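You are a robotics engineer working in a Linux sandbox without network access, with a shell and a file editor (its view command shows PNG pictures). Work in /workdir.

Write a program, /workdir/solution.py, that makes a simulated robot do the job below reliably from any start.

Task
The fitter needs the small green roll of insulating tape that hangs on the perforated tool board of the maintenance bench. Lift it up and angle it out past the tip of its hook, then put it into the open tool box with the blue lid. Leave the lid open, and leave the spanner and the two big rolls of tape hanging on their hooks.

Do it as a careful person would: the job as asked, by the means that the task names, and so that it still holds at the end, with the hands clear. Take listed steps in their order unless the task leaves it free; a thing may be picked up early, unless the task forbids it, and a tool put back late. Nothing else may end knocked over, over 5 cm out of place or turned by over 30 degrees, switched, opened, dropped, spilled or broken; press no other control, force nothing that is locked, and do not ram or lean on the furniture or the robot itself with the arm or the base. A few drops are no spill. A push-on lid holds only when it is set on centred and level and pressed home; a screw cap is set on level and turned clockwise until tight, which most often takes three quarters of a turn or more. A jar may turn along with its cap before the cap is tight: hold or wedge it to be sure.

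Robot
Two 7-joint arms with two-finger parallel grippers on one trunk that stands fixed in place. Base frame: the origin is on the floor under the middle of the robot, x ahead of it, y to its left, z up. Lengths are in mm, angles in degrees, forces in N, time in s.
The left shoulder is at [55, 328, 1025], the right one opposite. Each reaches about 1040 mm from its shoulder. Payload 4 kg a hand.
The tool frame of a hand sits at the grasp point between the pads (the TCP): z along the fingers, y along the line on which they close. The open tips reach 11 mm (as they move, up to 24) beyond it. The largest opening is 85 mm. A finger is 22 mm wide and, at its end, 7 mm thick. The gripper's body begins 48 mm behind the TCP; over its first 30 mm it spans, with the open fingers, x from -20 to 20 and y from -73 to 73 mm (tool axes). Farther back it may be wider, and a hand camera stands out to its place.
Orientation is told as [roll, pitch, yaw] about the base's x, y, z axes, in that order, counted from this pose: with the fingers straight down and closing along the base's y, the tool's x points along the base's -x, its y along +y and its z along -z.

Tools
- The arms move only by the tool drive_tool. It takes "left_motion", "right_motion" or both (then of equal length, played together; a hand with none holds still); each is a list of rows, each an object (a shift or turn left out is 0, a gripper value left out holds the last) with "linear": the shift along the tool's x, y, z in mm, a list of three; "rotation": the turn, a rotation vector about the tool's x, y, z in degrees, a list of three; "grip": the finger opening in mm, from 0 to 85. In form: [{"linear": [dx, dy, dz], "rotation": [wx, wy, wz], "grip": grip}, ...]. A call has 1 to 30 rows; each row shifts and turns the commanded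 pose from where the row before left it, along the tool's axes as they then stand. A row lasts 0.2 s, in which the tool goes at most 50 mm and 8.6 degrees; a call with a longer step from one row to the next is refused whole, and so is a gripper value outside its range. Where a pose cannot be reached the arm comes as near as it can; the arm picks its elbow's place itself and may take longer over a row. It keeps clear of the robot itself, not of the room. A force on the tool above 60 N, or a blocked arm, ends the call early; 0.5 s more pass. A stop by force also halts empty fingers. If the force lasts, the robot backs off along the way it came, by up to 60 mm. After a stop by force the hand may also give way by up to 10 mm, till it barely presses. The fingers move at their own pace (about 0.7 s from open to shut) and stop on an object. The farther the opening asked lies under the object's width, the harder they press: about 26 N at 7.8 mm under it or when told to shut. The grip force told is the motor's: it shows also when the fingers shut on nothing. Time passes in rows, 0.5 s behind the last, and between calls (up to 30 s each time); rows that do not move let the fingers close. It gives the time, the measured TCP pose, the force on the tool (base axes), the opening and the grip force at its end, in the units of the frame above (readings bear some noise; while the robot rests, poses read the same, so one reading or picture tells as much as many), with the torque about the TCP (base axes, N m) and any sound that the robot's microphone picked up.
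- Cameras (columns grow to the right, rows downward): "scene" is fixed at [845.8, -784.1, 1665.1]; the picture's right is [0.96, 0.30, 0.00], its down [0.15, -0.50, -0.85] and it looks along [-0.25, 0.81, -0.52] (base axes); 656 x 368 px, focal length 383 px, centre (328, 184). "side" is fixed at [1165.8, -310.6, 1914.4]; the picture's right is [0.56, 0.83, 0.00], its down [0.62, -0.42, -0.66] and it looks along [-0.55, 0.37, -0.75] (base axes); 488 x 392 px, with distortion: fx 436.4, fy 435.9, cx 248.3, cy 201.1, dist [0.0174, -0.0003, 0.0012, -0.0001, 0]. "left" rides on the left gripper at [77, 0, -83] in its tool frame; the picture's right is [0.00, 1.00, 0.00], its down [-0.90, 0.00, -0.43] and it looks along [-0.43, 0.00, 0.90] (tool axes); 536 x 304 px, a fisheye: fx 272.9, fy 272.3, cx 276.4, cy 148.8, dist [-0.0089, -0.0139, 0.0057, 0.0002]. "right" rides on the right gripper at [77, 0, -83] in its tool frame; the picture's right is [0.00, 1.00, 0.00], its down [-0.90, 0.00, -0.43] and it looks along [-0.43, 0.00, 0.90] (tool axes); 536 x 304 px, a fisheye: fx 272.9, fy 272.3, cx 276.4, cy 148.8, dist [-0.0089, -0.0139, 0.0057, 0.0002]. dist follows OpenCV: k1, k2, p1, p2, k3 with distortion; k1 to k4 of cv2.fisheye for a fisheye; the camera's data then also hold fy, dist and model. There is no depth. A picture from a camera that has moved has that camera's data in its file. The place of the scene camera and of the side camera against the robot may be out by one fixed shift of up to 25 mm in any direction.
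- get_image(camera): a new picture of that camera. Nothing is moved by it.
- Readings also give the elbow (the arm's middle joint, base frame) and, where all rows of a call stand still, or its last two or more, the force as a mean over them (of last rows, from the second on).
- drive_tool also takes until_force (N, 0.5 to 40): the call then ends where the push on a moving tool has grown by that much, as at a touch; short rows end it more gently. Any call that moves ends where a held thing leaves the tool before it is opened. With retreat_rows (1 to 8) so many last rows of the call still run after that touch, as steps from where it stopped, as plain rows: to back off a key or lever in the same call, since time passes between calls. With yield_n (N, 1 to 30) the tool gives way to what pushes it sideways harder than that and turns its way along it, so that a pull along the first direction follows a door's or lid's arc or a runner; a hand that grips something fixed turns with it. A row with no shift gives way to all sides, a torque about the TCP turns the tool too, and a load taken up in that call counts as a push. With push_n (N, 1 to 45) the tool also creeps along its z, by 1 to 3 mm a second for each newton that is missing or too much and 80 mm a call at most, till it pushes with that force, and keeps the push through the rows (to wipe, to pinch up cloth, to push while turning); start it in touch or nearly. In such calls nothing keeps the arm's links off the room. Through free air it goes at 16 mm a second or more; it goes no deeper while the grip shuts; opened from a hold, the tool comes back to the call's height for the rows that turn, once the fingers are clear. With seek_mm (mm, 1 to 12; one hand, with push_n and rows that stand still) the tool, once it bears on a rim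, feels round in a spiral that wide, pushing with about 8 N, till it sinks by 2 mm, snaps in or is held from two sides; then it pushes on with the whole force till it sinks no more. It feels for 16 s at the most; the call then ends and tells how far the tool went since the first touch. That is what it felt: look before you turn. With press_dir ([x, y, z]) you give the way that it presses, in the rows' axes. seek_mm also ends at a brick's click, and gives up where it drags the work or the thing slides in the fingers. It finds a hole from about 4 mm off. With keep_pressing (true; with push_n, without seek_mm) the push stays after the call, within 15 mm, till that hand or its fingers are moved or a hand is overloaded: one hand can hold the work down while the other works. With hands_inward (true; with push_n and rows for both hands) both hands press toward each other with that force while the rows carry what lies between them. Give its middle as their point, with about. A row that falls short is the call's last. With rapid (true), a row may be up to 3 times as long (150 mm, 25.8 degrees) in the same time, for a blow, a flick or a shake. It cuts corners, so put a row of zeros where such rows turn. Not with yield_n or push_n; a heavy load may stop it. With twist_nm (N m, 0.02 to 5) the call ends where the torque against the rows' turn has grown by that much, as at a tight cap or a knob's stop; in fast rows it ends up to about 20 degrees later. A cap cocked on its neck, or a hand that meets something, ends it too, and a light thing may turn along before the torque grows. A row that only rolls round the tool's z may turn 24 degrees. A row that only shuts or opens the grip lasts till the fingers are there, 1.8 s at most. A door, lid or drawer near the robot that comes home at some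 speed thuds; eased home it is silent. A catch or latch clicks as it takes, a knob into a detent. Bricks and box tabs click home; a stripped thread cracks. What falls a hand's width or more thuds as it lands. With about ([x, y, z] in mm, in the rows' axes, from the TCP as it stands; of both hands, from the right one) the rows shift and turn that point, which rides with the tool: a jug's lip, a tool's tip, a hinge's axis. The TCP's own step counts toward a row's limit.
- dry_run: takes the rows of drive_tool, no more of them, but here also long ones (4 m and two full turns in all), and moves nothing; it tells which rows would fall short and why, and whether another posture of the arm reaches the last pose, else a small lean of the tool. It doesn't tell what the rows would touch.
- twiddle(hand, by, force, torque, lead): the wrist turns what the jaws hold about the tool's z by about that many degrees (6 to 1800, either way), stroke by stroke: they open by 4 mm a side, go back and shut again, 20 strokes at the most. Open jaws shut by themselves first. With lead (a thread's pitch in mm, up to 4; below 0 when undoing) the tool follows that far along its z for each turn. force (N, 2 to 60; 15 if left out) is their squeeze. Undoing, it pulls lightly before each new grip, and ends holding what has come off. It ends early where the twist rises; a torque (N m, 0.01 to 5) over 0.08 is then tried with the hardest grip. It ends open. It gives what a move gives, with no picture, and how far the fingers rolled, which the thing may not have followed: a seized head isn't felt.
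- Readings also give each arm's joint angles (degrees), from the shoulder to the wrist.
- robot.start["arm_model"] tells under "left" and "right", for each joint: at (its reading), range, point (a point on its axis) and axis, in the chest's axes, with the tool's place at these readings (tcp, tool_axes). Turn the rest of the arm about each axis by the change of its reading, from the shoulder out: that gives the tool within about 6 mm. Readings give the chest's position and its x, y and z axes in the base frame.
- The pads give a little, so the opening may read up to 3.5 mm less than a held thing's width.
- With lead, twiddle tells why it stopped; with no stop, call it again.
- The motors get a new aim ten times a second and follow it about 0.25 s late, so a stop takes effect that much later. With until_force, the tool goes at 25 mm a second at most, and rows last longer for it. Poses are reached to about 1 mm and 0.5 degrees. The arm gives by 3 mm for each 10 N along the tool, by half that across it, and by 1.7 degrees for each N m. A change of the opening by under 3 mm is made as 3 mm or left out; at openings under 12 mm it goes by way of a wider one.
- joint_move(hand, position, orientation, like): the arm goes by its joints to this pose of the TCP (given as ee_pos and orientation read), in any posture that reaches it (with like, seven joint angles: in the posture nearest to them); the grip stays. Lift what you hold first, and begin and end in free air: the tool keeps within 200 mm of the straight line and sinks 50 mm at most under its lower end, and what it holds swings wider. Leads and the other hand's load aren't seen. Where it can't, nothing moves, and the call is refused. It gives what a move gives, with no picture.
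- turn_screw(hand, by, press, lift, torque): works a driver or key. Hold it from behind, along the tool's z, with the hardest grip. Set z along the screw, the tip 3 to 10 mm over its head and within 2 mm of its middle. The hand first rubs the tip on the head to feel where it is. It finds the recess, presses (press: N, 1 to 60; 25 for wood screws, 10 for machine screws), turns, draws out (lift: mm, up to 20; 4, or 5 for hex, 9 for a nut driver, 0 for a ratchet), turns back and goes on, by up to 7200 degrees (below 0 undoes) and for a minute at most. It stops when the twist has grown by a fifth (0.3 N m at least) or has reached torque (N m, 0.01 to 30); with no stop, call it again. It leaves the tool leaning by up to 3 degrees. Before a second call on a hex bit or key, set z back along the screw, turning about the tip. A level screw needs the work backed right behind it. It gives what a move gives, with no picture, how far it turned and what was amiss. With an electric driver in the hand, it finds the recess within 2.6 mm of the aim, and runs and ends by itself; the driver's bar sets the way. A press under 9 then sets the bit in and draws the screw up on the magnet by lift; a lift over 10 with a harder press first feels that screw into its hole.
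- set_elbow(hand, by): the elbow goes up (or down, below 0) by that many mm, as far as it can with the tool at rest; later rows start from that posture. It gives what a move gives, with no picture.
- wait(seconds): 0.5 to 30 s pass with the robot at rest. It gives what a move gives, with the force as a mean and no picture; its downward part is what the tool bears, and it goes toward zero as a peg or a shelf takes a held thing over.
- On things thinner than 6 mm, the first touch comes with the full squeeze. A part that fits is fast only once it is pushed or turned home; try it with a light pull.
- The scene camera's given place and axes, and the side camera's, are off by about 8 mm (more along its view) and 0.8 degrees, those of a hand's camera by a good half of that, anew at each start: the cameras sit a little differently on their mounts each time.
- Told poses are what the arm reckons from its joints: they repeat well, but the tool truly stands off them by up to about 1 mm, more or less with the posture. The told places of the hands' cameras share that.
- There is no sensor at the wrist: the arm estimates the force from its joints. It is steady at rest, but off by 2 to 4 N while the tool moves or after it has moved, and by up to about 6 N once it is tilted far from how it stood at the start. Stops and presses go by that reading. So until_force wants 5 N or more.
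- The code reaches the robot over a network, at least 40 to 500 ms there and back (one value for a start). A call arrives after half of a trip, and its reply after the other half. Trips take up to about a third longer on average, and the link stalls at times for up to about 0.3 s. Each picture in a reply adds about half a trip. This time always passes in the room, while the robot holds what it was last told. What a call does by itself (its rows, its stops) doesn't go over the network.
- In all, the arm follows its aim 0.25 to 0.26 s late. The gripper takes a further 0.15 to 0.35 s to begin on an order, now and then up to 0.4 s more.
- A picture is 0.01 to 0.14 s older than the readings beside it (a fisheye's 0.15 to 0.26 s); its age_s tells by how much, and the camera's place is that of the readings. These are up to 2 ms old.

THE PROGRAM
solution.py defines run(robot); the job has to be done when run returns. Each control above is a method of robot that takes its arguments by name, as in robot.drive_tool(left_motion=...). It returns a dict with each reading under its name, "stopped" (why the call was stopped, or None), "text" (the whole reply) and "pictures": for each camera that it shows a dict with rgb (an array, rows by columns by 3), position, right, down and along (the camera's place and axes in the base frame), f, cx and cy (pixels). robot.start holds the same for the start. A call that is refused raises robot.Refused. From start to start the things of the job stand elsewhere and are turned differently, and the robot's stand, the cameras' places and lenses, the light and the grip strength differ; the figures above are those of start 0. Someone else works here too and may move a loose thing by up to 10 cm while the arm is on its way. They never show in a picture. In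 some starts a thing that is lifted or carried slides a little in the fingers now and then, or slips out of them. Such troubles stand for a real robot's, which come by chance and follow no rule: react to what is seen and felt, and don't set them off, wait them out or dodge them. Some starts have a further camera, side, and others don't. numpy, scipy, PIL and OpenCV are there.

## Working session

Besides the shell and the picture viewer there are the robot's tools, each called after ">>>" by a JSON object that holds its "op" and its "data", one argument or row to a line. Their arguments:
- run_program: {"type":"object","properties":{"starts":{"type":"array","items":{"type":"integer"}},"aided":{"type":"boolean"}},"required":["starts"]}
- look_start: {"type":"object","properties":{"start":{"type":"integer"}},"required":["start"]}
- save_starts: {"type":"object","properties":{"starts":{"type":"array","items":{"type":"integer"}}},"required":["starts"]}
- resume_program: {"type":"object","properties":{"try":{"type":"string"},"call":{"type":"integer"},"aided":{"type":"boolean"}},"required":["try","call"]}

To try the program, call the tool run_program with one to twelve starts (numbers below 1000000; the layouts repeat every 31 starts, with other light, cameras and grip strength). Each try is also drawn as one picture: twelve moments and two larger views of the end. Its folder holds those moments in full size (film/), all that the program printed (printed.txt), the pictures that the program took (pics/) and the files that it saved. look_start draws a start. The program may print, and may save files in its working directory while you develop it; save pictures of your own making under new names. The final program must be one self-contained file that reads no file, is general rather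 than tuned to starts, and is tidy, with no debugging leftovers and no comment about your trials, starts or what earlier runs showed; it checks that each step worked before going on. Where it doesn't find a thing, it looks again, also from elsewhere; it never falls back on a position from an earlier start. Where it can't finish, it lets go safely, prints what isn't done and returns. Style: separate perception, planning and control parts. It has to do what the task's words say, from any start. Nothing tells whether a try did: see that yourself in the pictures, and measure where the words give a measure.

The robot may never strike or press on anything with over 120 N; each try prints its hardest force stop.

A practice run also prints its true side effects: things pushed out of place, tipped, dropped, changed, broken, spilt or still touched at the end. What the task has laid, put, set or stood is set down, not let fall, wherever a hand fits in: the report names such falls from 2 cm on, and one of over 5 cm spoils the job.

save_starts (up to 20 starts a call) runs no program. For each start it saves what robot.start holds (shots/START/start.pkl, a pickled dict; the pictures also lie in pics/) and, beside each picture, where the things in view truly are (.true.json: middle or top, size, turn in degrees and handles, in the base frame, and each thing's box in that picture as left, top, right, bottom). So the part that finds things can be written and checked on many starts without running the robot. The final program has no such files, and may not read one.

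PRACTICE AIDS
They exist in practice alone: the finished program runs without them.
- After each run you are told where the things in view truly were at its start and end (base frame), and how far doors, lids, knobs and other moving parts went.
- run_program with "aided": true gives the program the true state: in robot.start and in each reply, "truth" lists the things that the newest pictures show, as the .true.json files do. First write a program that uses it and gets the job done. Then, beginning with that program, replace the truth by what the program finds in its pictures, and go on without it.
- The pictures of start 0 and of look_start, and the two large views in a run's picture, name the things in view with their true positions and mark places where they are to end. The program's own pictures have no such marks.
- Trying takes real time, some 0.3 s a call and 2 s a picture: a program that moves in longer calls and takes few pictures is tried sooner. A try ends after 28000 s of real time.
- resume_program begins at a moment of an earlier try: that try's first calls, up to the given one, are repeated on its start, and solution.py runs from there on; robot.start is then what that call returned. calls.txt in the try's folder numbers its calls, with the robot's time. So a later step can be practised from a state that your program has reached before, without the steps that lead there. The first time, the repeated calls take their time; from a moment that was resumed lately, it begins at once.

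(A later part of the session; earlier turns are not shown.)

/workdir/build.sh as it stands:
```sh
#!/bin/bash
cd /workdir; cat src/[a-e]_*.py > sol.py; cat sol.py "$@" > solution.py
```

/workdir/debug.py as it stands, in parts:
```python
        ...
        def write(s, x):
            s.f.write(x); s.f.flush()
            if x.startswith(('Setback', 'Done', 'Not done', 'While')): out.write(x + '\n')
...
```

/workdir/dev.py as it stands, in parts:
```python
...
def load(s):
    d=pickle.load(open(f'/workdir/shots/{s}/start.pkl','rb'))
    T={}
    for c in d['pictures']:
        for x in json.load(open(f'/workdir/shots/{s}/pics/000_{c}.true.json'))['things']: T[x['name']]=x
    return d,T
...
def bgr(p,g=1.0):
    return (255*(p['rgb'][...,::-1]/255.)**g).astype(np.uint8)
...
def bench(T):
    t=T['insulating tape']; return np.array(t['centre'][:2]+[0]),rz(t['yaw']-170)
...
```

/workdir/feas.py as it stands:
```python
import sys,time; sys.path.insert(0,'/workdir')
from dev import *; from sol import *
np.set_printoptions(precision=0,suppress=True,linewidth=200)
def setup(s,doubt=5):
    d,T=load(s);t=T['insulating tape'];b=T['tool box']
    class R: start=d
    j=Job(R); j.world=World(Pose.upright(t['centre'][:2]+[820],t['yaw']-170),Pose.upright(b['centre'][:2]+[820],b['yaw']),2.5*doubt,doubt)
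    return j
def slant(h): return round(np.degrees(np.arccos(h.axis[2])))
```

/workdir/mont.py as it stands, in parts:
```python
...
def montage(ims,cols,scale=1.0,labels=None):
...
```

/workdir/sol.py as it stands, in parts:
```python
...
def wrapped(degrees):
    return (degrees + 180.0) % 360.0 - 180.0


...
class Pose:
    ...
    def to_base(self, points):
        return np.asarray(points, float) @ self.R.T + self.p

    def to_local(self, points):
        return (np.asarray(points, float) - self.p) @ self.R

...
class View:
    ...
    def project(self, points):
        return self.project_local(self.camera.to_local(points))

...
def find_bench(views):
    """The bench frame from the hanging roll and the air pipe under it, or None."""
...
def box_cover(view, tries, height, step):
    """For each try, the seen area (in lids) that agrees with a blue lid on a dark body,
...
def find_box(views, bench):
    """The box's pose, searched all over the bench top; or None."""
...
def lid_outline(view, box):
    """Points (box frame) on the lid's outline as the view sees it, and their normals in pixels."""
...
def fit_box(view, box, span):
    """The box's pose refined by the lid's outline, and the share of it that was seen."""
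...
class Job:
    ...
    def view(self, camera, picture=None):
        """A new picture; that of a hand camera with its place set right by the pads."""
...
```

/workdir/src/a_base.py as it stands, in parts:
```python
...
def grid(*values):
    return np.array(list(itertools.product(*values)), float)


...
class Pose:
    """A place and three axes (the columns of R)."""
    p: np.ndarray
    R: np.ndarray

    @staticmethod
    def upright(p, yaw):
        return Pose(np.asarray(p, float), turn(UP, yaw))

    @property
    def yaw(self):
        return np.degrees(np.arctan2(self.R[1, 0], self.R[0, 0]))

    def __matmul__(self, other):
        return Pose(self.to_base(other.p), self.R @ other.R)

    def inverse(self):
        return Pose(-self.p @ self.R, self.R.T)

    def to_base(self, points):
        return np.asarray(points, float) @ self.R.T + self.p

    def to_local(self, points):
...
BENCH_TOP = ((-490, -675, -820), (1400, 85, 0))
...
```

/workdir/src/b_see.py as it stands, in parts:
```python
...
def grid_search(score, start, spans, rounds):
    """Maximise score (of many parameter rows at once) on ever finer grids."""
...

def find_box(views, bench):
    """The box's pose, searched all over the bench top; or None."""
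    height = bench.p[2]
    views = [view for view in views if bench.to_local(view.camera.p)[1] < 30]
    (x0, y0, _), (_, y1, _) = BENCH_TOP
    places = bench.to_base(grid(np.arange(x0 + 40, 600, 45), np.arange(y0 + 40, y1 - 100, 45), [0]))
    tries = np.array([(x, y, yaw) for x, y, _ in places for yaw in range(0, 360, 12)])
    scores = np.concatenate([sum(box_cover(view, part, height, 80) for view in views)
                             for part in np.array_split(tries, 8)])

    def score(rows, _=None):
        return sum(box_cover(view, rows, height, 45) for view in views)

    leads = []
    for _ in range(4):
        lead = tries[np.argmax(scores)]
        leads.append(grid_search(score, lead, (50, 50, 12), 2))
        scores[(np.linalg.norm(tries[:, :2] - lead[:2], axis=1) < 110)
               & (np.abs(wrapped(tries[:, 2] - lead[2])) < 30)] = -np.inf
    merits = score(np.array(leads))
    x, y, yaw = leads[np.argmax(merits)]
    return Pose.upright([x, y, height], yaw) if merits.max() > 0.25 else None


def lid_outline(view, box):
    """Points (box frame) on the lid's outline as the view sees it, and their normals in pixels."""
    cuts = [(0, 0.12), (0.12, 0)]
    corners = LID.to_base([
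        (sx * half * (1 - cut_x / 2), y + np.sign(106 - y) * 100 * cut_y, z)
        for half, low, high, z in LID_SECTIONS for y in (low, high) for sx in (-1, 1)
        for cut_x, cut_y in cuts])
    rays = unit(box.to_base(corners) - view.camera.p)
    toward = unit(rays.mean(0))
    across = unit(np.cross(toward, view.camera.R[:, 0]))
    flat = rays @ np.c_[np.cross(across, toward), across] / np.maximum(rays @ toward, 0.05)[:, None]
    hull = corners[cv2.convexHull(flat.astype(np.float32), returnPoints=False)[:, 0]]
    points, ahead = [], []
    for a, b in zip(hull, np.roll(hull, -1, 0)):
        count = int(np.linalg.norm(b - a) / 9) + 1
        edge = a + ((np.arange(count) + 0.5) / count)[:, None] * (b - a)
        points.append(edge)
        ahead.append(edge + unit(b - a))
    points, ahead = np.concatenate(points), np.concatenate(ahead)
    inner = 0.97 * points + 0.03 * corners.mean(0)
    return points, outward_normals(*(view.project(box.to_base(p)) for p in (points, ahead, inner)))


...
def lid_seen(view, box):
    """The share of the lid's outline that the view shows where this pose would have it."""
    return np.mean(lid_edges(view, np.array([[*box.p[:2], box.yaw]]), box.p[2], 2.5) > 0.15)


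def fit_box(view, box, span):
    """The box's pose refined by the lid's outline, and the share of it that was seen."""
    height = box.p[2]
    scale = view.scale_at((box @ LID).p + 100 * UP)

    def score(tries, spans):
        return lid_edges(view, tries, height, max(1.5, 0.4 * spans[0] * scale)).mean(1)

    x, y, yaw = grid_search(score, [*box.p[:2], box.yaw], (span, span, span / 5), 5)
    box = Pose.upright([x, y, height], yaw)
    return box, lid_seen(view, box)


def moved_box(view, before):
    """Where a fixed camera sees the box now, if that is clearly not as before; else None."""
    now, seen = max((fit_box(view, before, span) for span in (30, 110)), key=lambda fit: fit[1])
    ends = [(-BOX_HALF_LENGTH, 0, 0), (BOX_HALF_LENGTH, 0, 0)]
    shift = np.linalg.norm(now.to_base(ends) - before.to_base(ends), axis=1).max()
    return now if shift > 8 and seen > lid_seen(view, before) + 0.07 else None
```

View /workdir/view/log.png

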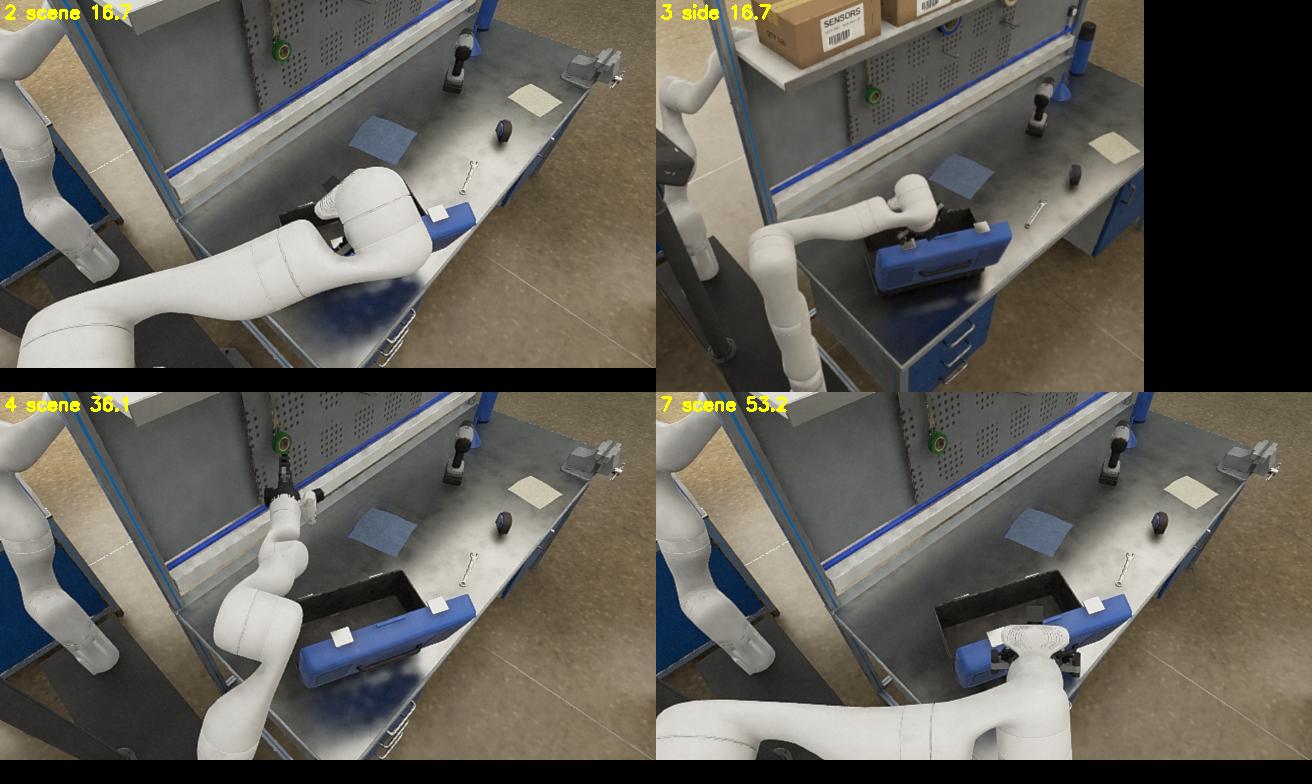

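```bash
cd /workdir; export OMP_NUM_THREADS=1; cat > tsurvey.py <<'E'
from feas import *
np.set_printoptions(precision=1,suppress=True)
def err(a,b): return 'None' if a is None else '(%4.0f %4.0f %5.1f)'%(*b.to_local(a.p)[:2],wrapped(a.yaw-b.yaw))
import pickle
res={}
for s in range(int(sys.argv[1]),60,2):
    j=setup(s); w=j.world; V={c:j.view(c,p) for c,p in j.control.robot.start['pictures'].items()}; out='%2d'%s
    for cams in (('scene','left','right'),('scene','side','left','right')):
        vs=[V[c] for c in cams]; b=find_bench(vs); x=b and find_box(vs,b); out+=' | '+err(b,w.bench)+err(x,w.box)
        if x: res[s,len(cams)]=(w.box,x,{c:fit_box(V[c],x,50) for c in cams})
    if x:
        for c,(f,q) in res[s,4][2].items(): out+=f' {c[:2]}'+(err(f,w.box)+'%.2f'%q if q>.25 else '-')
    print(out,flush=True)
pickle.dump(res,open('surv%s.pkl'%sys.argv[1],'wb'))
E
(timeout 570 python3 tsurvey.py 0 > m0.txt 2>&1 &); timeout 570 python3 tsurvey.py 1 > m1.txt 2>&1; sleep 10; sort -n m0.txt m1.txt | tr -s ' '
python3 - <<'E'
from feas import *
import pickle
j=setup(47); L=pickle.load(open('runs/010_start47/log.pkl','rb')); box=j.world.box
for i in (2,4,7,9):
    e=L[i]; j.control.readings=e['read']; f,q=fit_box(j.view(e['cam'],e['pic']),box,50); print(i,box.to_local(f.p),wrapped(f.yaw-box.yaw),q)
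E
```

```text
 0 | ( 4 52 0.5)( 13 3 0.2) | ( 14 31 0.3)( -19 17 -1.0) sc( -16 7 0.6)0.89 si( 0 25 -0.5)0.81 le( -7 -10 2.4)0.25 ri-
 1 | ( -29 51 -0.5)( 9 -6 0.4) | ( -16 17 -0.5)( 6 -4 1.0) sc( 37 -21 0.6)0.59 si( -4 -2 0.8)0.79 le- ri( -3 3 0.6)0.39
 2 | ( -9 43 -0.5)( -11 6 1.2) | ( -8 15 -0.5)( -14 -12 -0.0) sc( -9 4 2.3)0.84 si( -3 -12 0.2)0.79 le- ri-
 3 | ( -16 13 -0.5)( 10 1 1.4) | ( -5 -3 -0.5)( -4 -6 0.2) sc( 23 -2 0.7)0.55 si( -1 -6 0.5)0.89 le( 8 -3 1.0)0.33 ri( -2 2 0.2)0.42
 4 | ( -11 18 -0.5)( -8 -2 -1.4) | ( -8 21 -0.9)( -7 -1 -1.4) sc( 2 12 0.2)0.80 si( 10 16 -0.8)0.82 le( 0 -5 -0.5)0.42 ri( -7 -7 -3.0)0.34
 5 | ( 4 1 -0.5)( 7 3 1.4) | ( 6 8 0.1)( 10 -10 0.8) sc( 4 -6 0.6)0.95 si( 2 -12 -0.1)0.77 le( -0 -0 -0.3)0.39 ri( 4 0 -0.1)0.40
 6 | ( 3 -12 0.0)( -7 -2 3.2) | ( -11 -16 0.0)( -8 -22 0.8) sc( 1 -10 -0.3)0.80 si( -5 -26 0.6)1.00 le- ri-
 7 | ( -34 25 0.5)( 4 6 4.2) | ( -21 22 0.0)( 4 3 3.0) sc( 40 8 2.7)0.61 si( 20 -10 0.7)0.77 le- ri( 3 -1 -0.3)0.41
 8 | ( -14 30 0.0)( -9 -14 1.8) | ( -11 9 -0.2)( -3 -7 -0.6) sc( -12 -15 -0.5)0.99 si( -22 -9 -1.5)0.64 le- ri-
 9 | ( -13 -6 1.0)( 12 -15 0.0) | ( 0 0 0.3)( -8 -10 0.0) sc( 2 -3 1.1)0.59 si( -7 -5 0.3)0.94 le- ri-
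10 | ( -1 -41 -0.5)( 3 -30 -3.2) | ( -2 -26 -0.7)( -5 -6 -0.8) sc( -8 -33 -1.3)1.00 si( -6 -13 -1.1)0.99 le( -5 -3 -2.0)0.26 ri-
11 | ( 19 16 -1.0)( -5 -32 -1.2) | ( 11 20 -0.3)( -12 -28 -0.6) sc( -8 -19 -1.0)0.70 si( -6 -25 -0.1)0.93 le( -14 1 -4.1)0.29 ri-
12 | ( -2 36 -1.5)( 0 15 0.2) | ( -1 35 -0.5)( 3 13 -1.0) sc( 4 32 -0.3)0.90 si( 1 12 1.0)0.46 le( -53 10 1.5)0.29 ri( 2 6 1.1)0.28
13 | ( -12 -27 -0.5)( 2 -17 0.6) | ( -9 -30 -0.2)( -13 -16 -3.0) sc( -19 -5 -0.5)0.98 si( -22 -20 0.1)0.90 le- ri( -5 -4 -0.3)0.30
14 | ( 14 17 -1.0)( -3 25 2.2) | ( 17 -9 -1.0)( 10 15 1.0) sc( -4 16 -0.4)0.67 si( 33 -0 -0.3)0.77 le- ri-
15 | ( 5 45 2.0)( 7 -39 1.8) | ( -5 35 1.1)( 8 -23 -0.6) sc( 7 -28 1.4)0.81 si( 20 -15 0.8)0.54 le( -54 4 -4.1)0.26 ri( 5 3 -0.3)0.29
16 | ( 24 28 0.0)( 15 -10 5.0) | ( 17 19 -0.4)( -11 -3 0.2) sc( -3 -25 0.2)0.63 si( -8 -0 -0.6)0.48 le- ri( -8 2 -0.8)0.40
17 | ( 20 12 0.0)( 39 6 -11.0) | ( 19 6 -0.6)( 18 -18 -1.4) sc( 10 -19 -0.2)0.34 si( 11 -12 -0.8)0.72 le- ri-
18 | ( 8 14 0.5)( -10 25 1.6) | ( 1 8 0.2)( -23 1 -0.2) sc( -10 14 0.2)0.60 si( -11 -1 -0.4)1.00 le- ri-
19 | ( -22 6 0.0)( -3 0 -0.4) | ( -19 -6 0.3)( -3 -10 0.2) sc( 4 -14 -0.2)0.56 si( 7 -8 -0.1)1.00 le- ri-
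20 | ( -4 16 -1.0)( -1 6 1.8) | ( 0 4 -0.8)( 5 -2 0.6) sc( -3 8 -0.1)1.00 si( 6 -8 0.1)1.00 le- ri-
21 | ( 23 9 -1.0)( 6 -35 -2.0) | ( 18 5 -0.5)( 2 -10 1.0) sc( 10 -10 -1.2)0.85 si( 3 -13 0.2)0.95 le( 15 -12 4.9)0.30 ri( -6 -2 -1.4)0.43
22 | ( -12 -20 0.0)( 7 -25 -1.0) | ( -5 -8 0.2)( -2 7 2.0) sc( 17 -4 0.5)0.75 si( -2 9 -0.3)0.83 le- ri-
23 | ( 5 21 -1.0)( -8 -15 0.0) | ( 4 9 0.1)( -31 7 -1.2) sc( -9 -8 -0.5)0.93 si( -7 10 0.2)0.88 le- ri-
24 | ( -31 -7 -0.5)( -28 0 -0.2) | ( -23 -8 -0.5)( -30 -0 -0.2) sc( -30 -2 -0.0)1.00 si( -14 -10 0.0)0.95 le- ri-
25 | ( -1 -10 -0.5)( 2 6 4.8) | ( 7 -1 -0.4)( 4 -6 1.2) sc( -4 1 0.6)0.88 si( -14 -6 0.9)0.79 le- ri( 1 4 -0.7)0.44
26 | ( -30 -26 -1.5)( 22 -22 1.2) | ( -25 -9 -1.1)( 18 -18 -0.0) sc( 29 -11 0.4)0.75 si( 15 -8 -0.0)0.67 le- ri-
27 | ( 5 -1 0.5)( 14 9 -2.0) | ( -2 -4 0.2)( 15 -2 -0.8) sc( -4 -2 -0.3)0.74 si( 4 6 -0.5)0.74 le- ri( 5 0 -1.6)0.32
28 | ( -13 5 0.5)( -17 -3 0.0) | ( -10 9 -0.2)( -16 -1 0.0) sc( -15 -1 0.5)0.72 si( -13 4 -0.1)1.00 le- ri-
29 | ( -25 23 -0.5)( 43 8 1.4) | ( -9 17 -0.2)( 46 10 1.4) sc( 31 12 0.7)1.00 si( 4 -4 -0.5)0.77 le( -32 16 -2.3)0.36 ri( -4 -0 0.9)0.39
30 | ( 1 -11 -0.5)( -11 27 0.8) | ( 10 -19 -0.7)( -7 29 0.2) sc( -5 15 -0.1)0.76 si( 1 24 -1.3)0.98 le- ri-
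31 | ( -17 -7 1.0)( 6 -22 1.4) | ( -8 -10 0.5)( 10 -2 0.2) sc( 8 -13 0.6)0.70 si( 1 1 -0.9)0.97 le- ri-
32 | ( -32 20 0.0)( 2 -3 1.6) | ( -28 6 -0.5)( 2 -3 1.0) sc( 23 -7 0.6)0.47 si( 30 6 0.4)0.59 le- ri( -3 -1 0.3)0.39
33 | ( 19 -23 0.0)( 19 14 1.2) | ( 14 -20 -0.2)( 15 3 -0.0) sc( 28 7 0.5)0.97 si( 13 0 -0.5)0.97 le- ri-
34 | ( 11 -13 0.0)( -17 -2 -1.6) | ( 9 -11 -0.3)( -8 -2 2.0) sc( -17 -2 0.7)0.85 si( -15 -4 -1.1)0.51 le( -3 2 0.5)0.31 ri( -12 6 0.3)0.37
35 | ( -7 12 0.0)( 11 -12 -0.2) | ( -2 13 -0.2)( 12 -10 -0.8) sc( 5 12 -0.2)0.92 si( 16 2 0.3)0.92 le( -1 -2 0.3)0.43 ri-
36 | ( 14 -47 0.0)( -7 6 2.0) | ( 9 -30 -0.3)( -14 -3 -0.4) sc( -34 1 0.3)0.85 si( -13 8 0.3)0.91 le( -2 1 0.2)0.39 ri( 1 -0 -0.4)0.39
37 | ( 5 0 -1.5)( 13 -3 0.8) | ( 1 -7 -0.7)( 8 -4 0.8) sc( 8 -2 0.6)0.86 si( 6 -3 0.4)0.92 le- ri-
38 | ( -16 -26 2.0)( -2 15 3.6) | ( -22 -27 0.9)( -2 12 1.8) sc( 3 23 1.4)0.48 si( 11 13 0.6)0.79 le- ri-
39 | ( 13 19 0.0)( -11 13 1.2) | ( 15 16 0.0)( -15 15 1.2) sc( -14 13 -0.9)1.00 si( -12 22 -0.5)0.95 le- ri-
40 | ( -2 -1 -1.5)( 5 2 -1.2) | ( -10 1 -1.3)( -3 1 -1.2) sc( 14 9 -0.3)0.70 si( 26 9 -0.4)0.90 le- ri-
41 | ( 3 10 -1.0)( 9 4 2.8) | ( -3 8 -0.8)( -8 8 -0.2) sc( -4 10 -1.3)1.00 si( -13 9 -1.1)0.99 le( -6 7 -1.8)0.26 ri-
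42 | ( -21 -11 -0.5)( -9 -17 -3.0) | ( -11 5 -0.5)( -2 -15 -1.8) sc( 13 -6 -0.2)0.50 si( 2 -17 -1.3)0.93 le( -23 1 -5.3)0.27 ri-
43 | ( -4 45 -1.0)( 1 7 1.4) | ( -1 29 -0.4)( 4 9 0.8) sc( 6 24 1.1)0.75 si( 10 14 0.7)0.46 le( -5 8 1.0)0.31 ri( -2 2 1.9)0.29
44 | ( -12 11 -0.5)( 13 11 3.6) | ( -15 11 -0.5)( 13 12 3.0) sc( -7 18 -0.4)1.00 si( -5 20 0.6)0.82 le- ri( 8 3 1.3)0.28
45 | ( 23 8 0.5)( 9 33 2.2) | ( 28 6 0.2)( -5 23 -2.0) sc( 7 24 -0.4)0.68 si( 11 27 -0.9)0.91 le- ri-
46 | ( -14 1 0.0)( 14 -7 0.0) | ( -15 15 -0.2)( 11 -4 0.0) sc( 23 4 -0.2)1.00 si( 18 -10 -0.1)0.48 le( -55 7 -3.7)0.26 ri-
47 | ( -2 49 2.0)( 222 204 57.8) | ( 3 44 1.0)( 26 -43 0.8) sc( 13 -35 1.2)0.81 si( 10 -33 -0.8)0.93 le- ri( -4 8 -0.6)0.35
48 | ( 0 29 -1.0)( 18 17 -0.2) | ( -8 13 -0.7)( 13 17 -0.2) sc( 13 14 -1.9)0.78 si( -1 13 1.0)0.50 le- ri-
49 | ( -2 61 1.0)( -22 6 4.0) | ( -5 34 0.3)( -17 -11 -0.2) sc( -22 8 1.3)0.93 si( -11 -13 -0.7)0.74 le- ri-
50 | ( 13 25 0.0)( -8 12 -0.4) | ( 5 9 0.3)( -3 11 0.2) sc( -22 15 0.1)1.00 si( 0 7 0.2)1.00 le- ri-
51 | ( -10 16 -0.5)( -17 16 -1.2) | ( -9 8 -0.5)( -14 16 0.6) sc( -11 14 -0.2)0.96 si( -10 11 0.0)1.00 le- ri-
52 | ( -21 1 -0.5)( -19 9 -1.4) | ( -16 7 -0.5)( -12 5 -0.2) sc( -4 24 0.1)0.76 si( 11 15 -0.1)0.84 le( 5 -4 1.8)0.35 ri( -7 1 -0.8)0.43
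53 | ( 4 2 -0.5)( 3 11 0.2) | ( 5 6 0.5)( -6 7 -0.4) sc( 14 5 -0.6)1.00 si( -6 10 -0.3)0.85 le- ri-
54 | ( -10 -23 0.0)( 12 13 -4.8) | ( -8 -23 0.0)( -5 -5 0.0) sc( 28 6 -0.2)0.72 si( 12 8 -0.5)0.78 le- ri-
55 | ( 5 3 -1.0)( 9 -3 0.4) | ( 5 5 -0.0)( 10 -3 1.0) sc( 9 -7 1.3)0.87 si( 4 4 0.6)0.70 le- ri-
56 | ( -16 8 0.0)( 4 1 -1.2) | ( -13 5 0.0)( 9 -3 0.0) sc( 13 2 0.7)0.97 si( 9 -2 0.6)0.67 le- ri( -2 4 -0.1)0.44
57 | ( -13 -14 0.5)( -9 0 -2.4) | ( -8 -14 0.2)( -6 1 -1.2) sc( 5 6 0.2)0.35 si( 2 9 0.0)0.94 le- ri-
58 | ( -3 -19 0.5)( -25 28 -6.2) | ( -3 -12 0.2)( -4 18 3.4) sc( 5 22 0.5)0.62 si( 1 9 -0.5)0.93 le- ri( 2 -4 -0.4)0.31
59 | ( -2 6 -1.0)( -16 4 3.0) | ( 5 -14 -1.0)( -4 -6 -1.2) sc( -14 -2 -0.5)0.85 si( 21 -11 -0.4)1.00 le- ri-
2 [ 28. -12.   0.] 7.744 0.1793103448275862
4 [ 10. -36.   0.] 1.5079999999999814 0.6
7 [ 13. -34.   0.] 1.1359999999999957 0.5724137931034483
9 [  9. -36.   0.] 1.2439999999999998 0.5448275862068965
```

```bash
cd /workdir; export OMP_NUM_THREADS=1; python3 - <<'E'
from feas import *
import pickle
j=setup(47); w=j.world; st=j.control.robot.start['pictures']; V={c:j.view(c,p) for c,p in st.items()}
x=pickle.load(open('surv1.pkl','rb'))[47,3][1]
ims=[]
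for c in ('scene','right'):
    im=bgr(st[c],0.9).copy()
    for b,col in ((x,(0,0,255)),(w.box,(0,255,0))):
        pts,_=lid_outline(V[c],b)
        for u,v in V[c].project(b.to_base(pts)): cv2.circle(im,(int(u),int(v)),1,col,-1)
    ims+= [im, cv2.cvtColor((np.clip(V[c].blue,0,1)*255*(0.5+0.5*V[c].free)).astype(np.uint8),cv2.COLOR_GRAY2BGR)]
cv2.imwrite('view/a.png',montage(ims,2,1.0,['']*4))
for b in (x,w.box): print([ (c,float(box_cover(V[c],np.array([[*b.p[:2],b.yaw]]),820,45)[0].round(2)),round(float(fit_box(V[c],b,50)[1]),2)) for c in ('scene','left','right')])
E
```

```text
[('scene', -0.01, 0.17), ('left', 0.0, 0.0), ('right', 0.29, 0.07)]
[('scene', 0.01, 0.81), ('left', -0.24, 0.0), ('right', 0.11, 0.35)]
```

View /workdir/view/a.png

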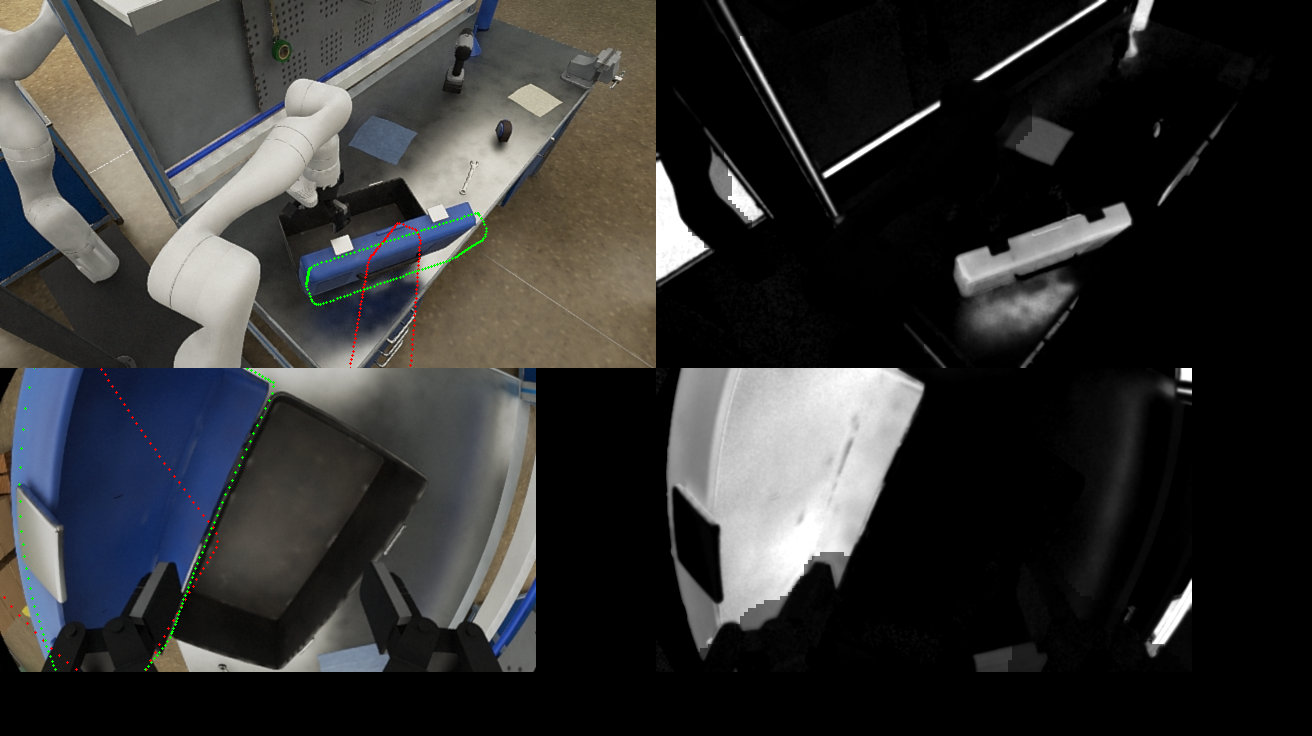

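```bash
cd /workdir; export OMP_NUM_THREADS=1; python3 - <<'E'
p='src/b_see.py'; s=open(p).read()
a=s.index('def find_box(views, bench):'); b=s.index('def lid_outline(view, box):')
s=s[:a]+'''def box_leads(views, bench):
    """Poses, searched all over the bench top, that the colours speak for: those of all the
    views together, and those of each fixed camera."""
    height = bench.p[2]
    (x0, y0, _), (_, y1, _) = BENCH_TOP
    places = bench.to_base(grid(np.arange(x0 + 40, 600, 45), np.arange(y0 + 40, y1 - 100, 45), [0]))
    tries = np.array([(x, y, yaw) for x, y, _ in places for yaw in range(0, 360, 12)])
    covers = {view: np.concatenate([box_cover(view, part, height, 80)
                                    for part in np.array_split(tries, 8)]) for view in views}
    for judges in [views] + [[view] for view in views if not view.fisheye]:
        def score(rows, _):
            return sum(box_cover(view, rows, height, 45) for view in judges)

        scores = sum(covers[view] for view in judges)
        for _ in range(4):
            lead = tries[np.argmax(scores)]
            scores[(np.linalg.norm(tries[:, :2] - lead[:2], axis=1) < 110)
                   & (np.abs(wrapped(tries[:, 2] - lead[2])) < 30)] = -np.inf
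            x, y, yaw = grid_search(score, lead, (50, 50, 12), 2)
            yield Pose.upright([x, y, height], yaw)


'''+s[b:]
s=s.replace('''def moved_box(view, before):''','''def find_box(views, bench):
    """The box's pose that best fits the lid's outline and the colours; or None."""
    views = [view for view in views if bench.to_local(view.camera.p)[1] < 30]

    def merit(fits):
        return sum(2 * seen ** 2 + box_cover(view, box.level_row, box.p[2], 45)[0]
                   for view, (box, seen) in zip(views, fits))

    fits = max(([fit_box(view, lead, 50) for view in views] for lead in box_leads(views, bench)),
               key=merit)
    good = [(box, seen) for box, seen in fits if seen > 0.3]
    if not good:
        return None
    boxes, weights = zip(*good)
    place = np.average([box.p for box in boxes], 0, weights)
    return Pose.upright(place, Pose(place, np.average([box.R for box in boxes], 0, weights)).yaw)


def moved_box(view, before):''')
s=s.replace("np.array([[*box.p[:2], box.yaw]])","box.level_row")
s=s.replace("grid_search(score, [*box.p[:2], box.yaw], (span","grid_search(score, box.level_row[0], (span")
open(p,'w').write(s)
p='src/a_base.py'; s=open(p).read()
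s=s.replace('''    def __matmul__(self, other):''','''    @property
    def level_row(self):
        """x, y and yaw, as an array of one row."""
        return np.array([[*self.p[:2], self.yaw]])

    def __matmul__(self, other):''')
open(p,'w').write(s)
E
./build.sh debug.py
cat > tsurvey.py <<'E'
from feas import *
np.set_printoptions(precision=1,suppress=True)
def err(a,b): return 'None' if a is None else '(%.0f %.0f %.1f)'%(*b.to_local(a.p)[:2],wrapped(a.yaw-b.yaw))
def size(a,b): return 999 if a is None else np.linalg.norm(a.to_base(grid((-200,200),(-100,210),[0]))-b.to_base(grid((-200,200),(-100,210),[0])),axis=1).max()
S=[];t0=time.time()
for s in eval(sys.argv[1]):
    j=setup(s); w=j.world; V={c:j.view(c,p) for c,p in j.control.robot.start['pictures'].items()}; out='%2d'%s; e=[]
    for cams in [('scene','left','right')]+[('scene','side','left','right')]*('side' in V and len(sys.argv)>2):
        vs=[V[c] for c in cams]; b=find_bench(vs); x=b and find_box(vs,b); out+=' | '+err(b,w.bench)+err(x,w.box); e+=[999 if b is None else np.linalg.norm(b.p-w.bench.p),size(x,w.box)]
    S.append(e[:2])
    if max(e)>42 or 'side' not in V: print(out,'' if 'side' in V else 'NOSIDE',flush=True)
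print(np.percentile(S,[50,90,100],axis=0).T,'%.0f s each'%((time.time()-t0)/len(S)))
E
(timeout 570 python3 tsurvey.py 'range(0,60,2)' > m0.txt 2>&1 &); timeout 570 python3 tsurvey.py 'range(1,60,2)' > m1.txt 2>&1; sleep 10; sort -n m0.txt m1.txt
```

```text
 0 | (4 52 0.5)(-15 7 0.6) 
 [ 17.2  30.5 999. ]] 3 s each
 [18.3 30.8 38.6]] 3 s each
[[ 21.9  45.7  61.3]
[[23.5 41.2 52.6]
 1 | (-29 51 -0.5)(29 -11 0.6) 
 2 | (-9 43 -0.5)(-9 4 2.3) 
 7 | (-34 25 0.5)(25 5 1.5) 
15 | (5 45 2.0)(7 -28 1.4) 
17 | (20 12 0.0)None 
36 | (14 -47 0.0)(-18 1 0.1) 
43 | (-4 45 -1.0)(5 24 1.1) 
47 | (-2 49 2.0)(7 -22 0.6) 
49 | (-2 61 1.0)(-22 8 1.3) 
```

>>> {"op": "save_starts", "data": {
  "starts": [60,61,62,63,64,65,66,67,68,69,70,71,72,73,74,75,76,77,78,79]
}}

```text
shots/60: start.pkl, pics/000_scene.true.json, pics/000_right.true.json, pics/000_left.true.json, pics/000_side.true.json
shots/61: start.pkl, pics/000_scene.true.json, pics/000_right.true.json, pics/000_left.true.json, pics/000_side.true.json
shots/62: start.pkl, pics/000_scene.true.json, pics/000_right.true.json, pics/000_left.true.json, pics/000_side.true.json
shots/63: start.pkl, pics/000_scene.true.json, pics/000_right.true.json, pics/000_left.true.json, pics/000_side.true.json
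shots/64: start.pkl, pics/000_scene.true.json, pics/000_right.true.json, pics/000_left.true.json, pics/000_side.true.json
shots/65: start.pkl, pics/000_scene.true.json, pics/000_right.true.json, pics/000_left.true.json, pics/000_side.true.json
shots/66: start.pkl, pics/000_scene.true.json, pics/000_right.true.json, pics/000_left.true.json, pics/000_side.true.json
shots/67: start.pkl, pics/000_scene.true.json, pics/000_right.true.json, pics/000_left.true.json, pics/000_side.true.json
shots/68: start.pkl, pics/000_scene.true.json, pics/000_right.true.json, pics/000_left.true.json, pics/000_side.true.json
shots/69: start.pkl, pics/000_scene.true.json, pics/000_right.true.json, pics/000_left.true.json, pics/000_side.true.json
shots/70: start.pkl, pics/000_scene.true.json, pics/000_right.true.json, pics/000_left.true.json, pics/000_side.true.json
shots/71: start.pkl, pics/000_scene.true.json, pics/000_right.true.json, pics/000_left.true.json, pics/000_side.true.json
shots/72: start.pkl, pics/000_scene.true.json, pics/000_right.true.json, pics/000_left.true.json, pics/000_side.true.json
shots/73: start.pkl, pics/000_scene.true.json, pics/000_right.true.json, pics/000_left.true.json, pics/000_side.true.json
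shots/74: start.pkl, pics/000_scene.true.json, pics/000_right.true.json, pics/000_left.true.json, pics/000_side.true.json
shots/75: start.pkl, pics/000_scene.true.json, pics/000_right.true.json, pics/000_left.true.json, pics/000_side.true.json
shots/76: start.pkl, pics/000_scene.true.json, pics/000_right.true.json, pics/000_left.true.json, pics/000_side.true.json
shots/77: start.pkl, pics/000_scene.true.json, pics/000_right.true.json, pics/000_left.true.json, pics/000_side.true.json
shots/78: start.pkl, pics/000_scene.true.json, pics/000_right.true.json, pics/000_left.true.json, pics/000_side.true.json
shots/79: start.pkl, pics/000_scene.true.json, pics/000_right.true.json, pics/000_left.true.json, pics/000_side.true.json
```

>>> {"op": "save_starts", "data": {
  "starts": [80,81,82,83,84,85,86,87,88,89,90,91,92,93,94,95,96,97,98,99]
}}

```text
shots/80: start.pkl, pics/000_scene.true.json, pics/000_right.true.json, pics/000_left.true.json, pics/000_side.true.json
shots/81: start.pkl, pics/000_scene.true.json, pics/000_right.true.json, pics/000_left.true.json, pics/000_side.true.json
shots/82: start.pkl, pics/000_scene.true.json, pics/000_right.true.json, pics/000_left.true.json, pics/000_side.true.json
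shots/83: start.pkl, pics/000_scene.true.json, pics/000_right.true.json, pics/000_left.true.json, pics/000_side.true.json
shots/84: start.pkl, pics/000_scene.true.json, pics/000_right.true.json, pics/000_left.true.json, pics/000_side.true.json
shots/85: start.pkl, pics/000_scene.true.json, pics/000_right.true.json, pics/000_left.true.json, pics/000_side.true.json
shots/86: start.pkl, pics/000_scene.true.json, pics/000_right.true.json, pics/000_left.true.json, pics/000_side.true.json
shots/87: start.pkl, pics/000_scene.true.json, pics/000_right.true.json, pics/000_left.true.json, pics/000_side.true.json
shots/88: start.pkl, pics/000_scene.true.json, pics/000_right.true.json, pics/000_left.true.json, pics/000_side.true.json
shots/89: start.pkl, pics/000_scene.true.json, pics/000_right.true.json, pics/000_left.true.json, pics/000_side.true.json
shots/90: start.pkl, pics/000_scene.true.json, pics/000_right.true.json, pics/000_left.true.json, pics/000_side.true.json
shots/91: start.pkl, pics/000_scene.true.json, pics/000_right.true.json, pics/000_left.true.json, pics/000_side.true.json
shots/92: start.pkl, pics/000_scene.true.json, pics/000_right.true.json, pics/000_left.true.json, pics/000_side.true.json
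shots/93: start.pkl, pics/000_scene.true.json, pics/000_right.true.json, pics/000_left.true.json, pics/000_side.true.json
shots/94: start.pkl, pics/000_scene.true.json, pics/000_right.true.json, pics/000_left.true.json, pics/000_side.true.json
shots/95: start.pkl, pics/000_scene.true.json, pics/000_right.true.json, pics/000_left.true.json, pics/000_side.true.json
shots/96: start.pkl, pics/000_scene.true.json, pics/000_right.true.json, pics/000_left.true.json, pics/000_side.true.json
shots/97: start.pkl, pics/000_scene.true.json, pics/000_right.true.json, pics/000_left.true.json, pics/000_side.true.json
shots/98: start.pkl, pics/000_scene.true.json, pics/000_right.true.json, pics/000_left.true.json, pics/000_side.true.json
shots/99: start.pkl, pics/000_scene.true.json, pics/000_right.true.json, pics/000_left.true.json, pics/000_side.true.json
```

```bash
cd /workdir; export OMP_NUM_THREADS=1; ls shots | wc -l; grep -n "def box_leads\|def find_box" src/b_see.py; (timeout 570 python3 tsurvey.py 'range(60,100,2)' both > m0.txt 2>&1 &); timeout 570 python3 tsurvey.py 'range(61,100,2)' both > m1.txt 2>&1; sleep 15; cat m0.txt m1.txt
cat > tshow.py <<'E'
from feas import *
ims=[]
for s in map(int,sys.argv[1:]):
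    j=setup(s); w=j.world; st=j.control.robot.start['pictures']; V={c:j.view(c,p) for c,p in st.items()}
    for c in ('scene','right'):
        im=bgr(st[c],0.9).copy(); pts,_=lid_outline(V[c],w.box)
        for u,v in V[c].project(w.box.to_base(pts)): cv2.circle(im,(int(u),int(v)),1,(0,255,0),-1)
        ims.append(im)
    print(s,[(c,round(float(fit_box(V[c],w.box,50)[1]),2)) for c in V])
cv2.imwrite('view/a.png',montage(ims,2,1.0,['']*len(ims)))
E
python3 tshow.py 17 57
```

```text
100
352:def box_leads(views, bench):
426:def find_box(views, bench):
78 | (31 27 1.0)(-21 -33 0.5) | (16 25 0.7)(-7 -26 0.7) 
84 | (-9 42 0.0)(-30 -1 -0.3) | (-5 29 -0.3)(-26 -0 -0.7) 
[[18.8 34.2 42.8]
 [15.4 30.9 42.2]] 7 s each
61 | (-7 35 -0.5)None | (-8 25 -0.5)(3 -15 -0.9) 
73 | (43 15 0.5)(-42 -12 -0.6) | (29 3 0.3)(-32 -4 0.1) 
75 | (8 50 -0.5)(17 14 0.4) | (6 36 0.1)(23 19 1.3) 
93 | (-12 -44 -1.0)(24 -10 -0.9) | (-7 -25 -1.0)(13 -10 -0.6) 
[[ 24.3  45.3  50.8]
 [ 18.1  34.1 999. ]] 8 s each
17 [('scene', 0.34), ('right', 0.03), ('left', 0.1), ('side', 0.72)]
57 [('scene', 0.35), ('right', 0.05), ('left', 0.17), ('side', 0.94)]
```

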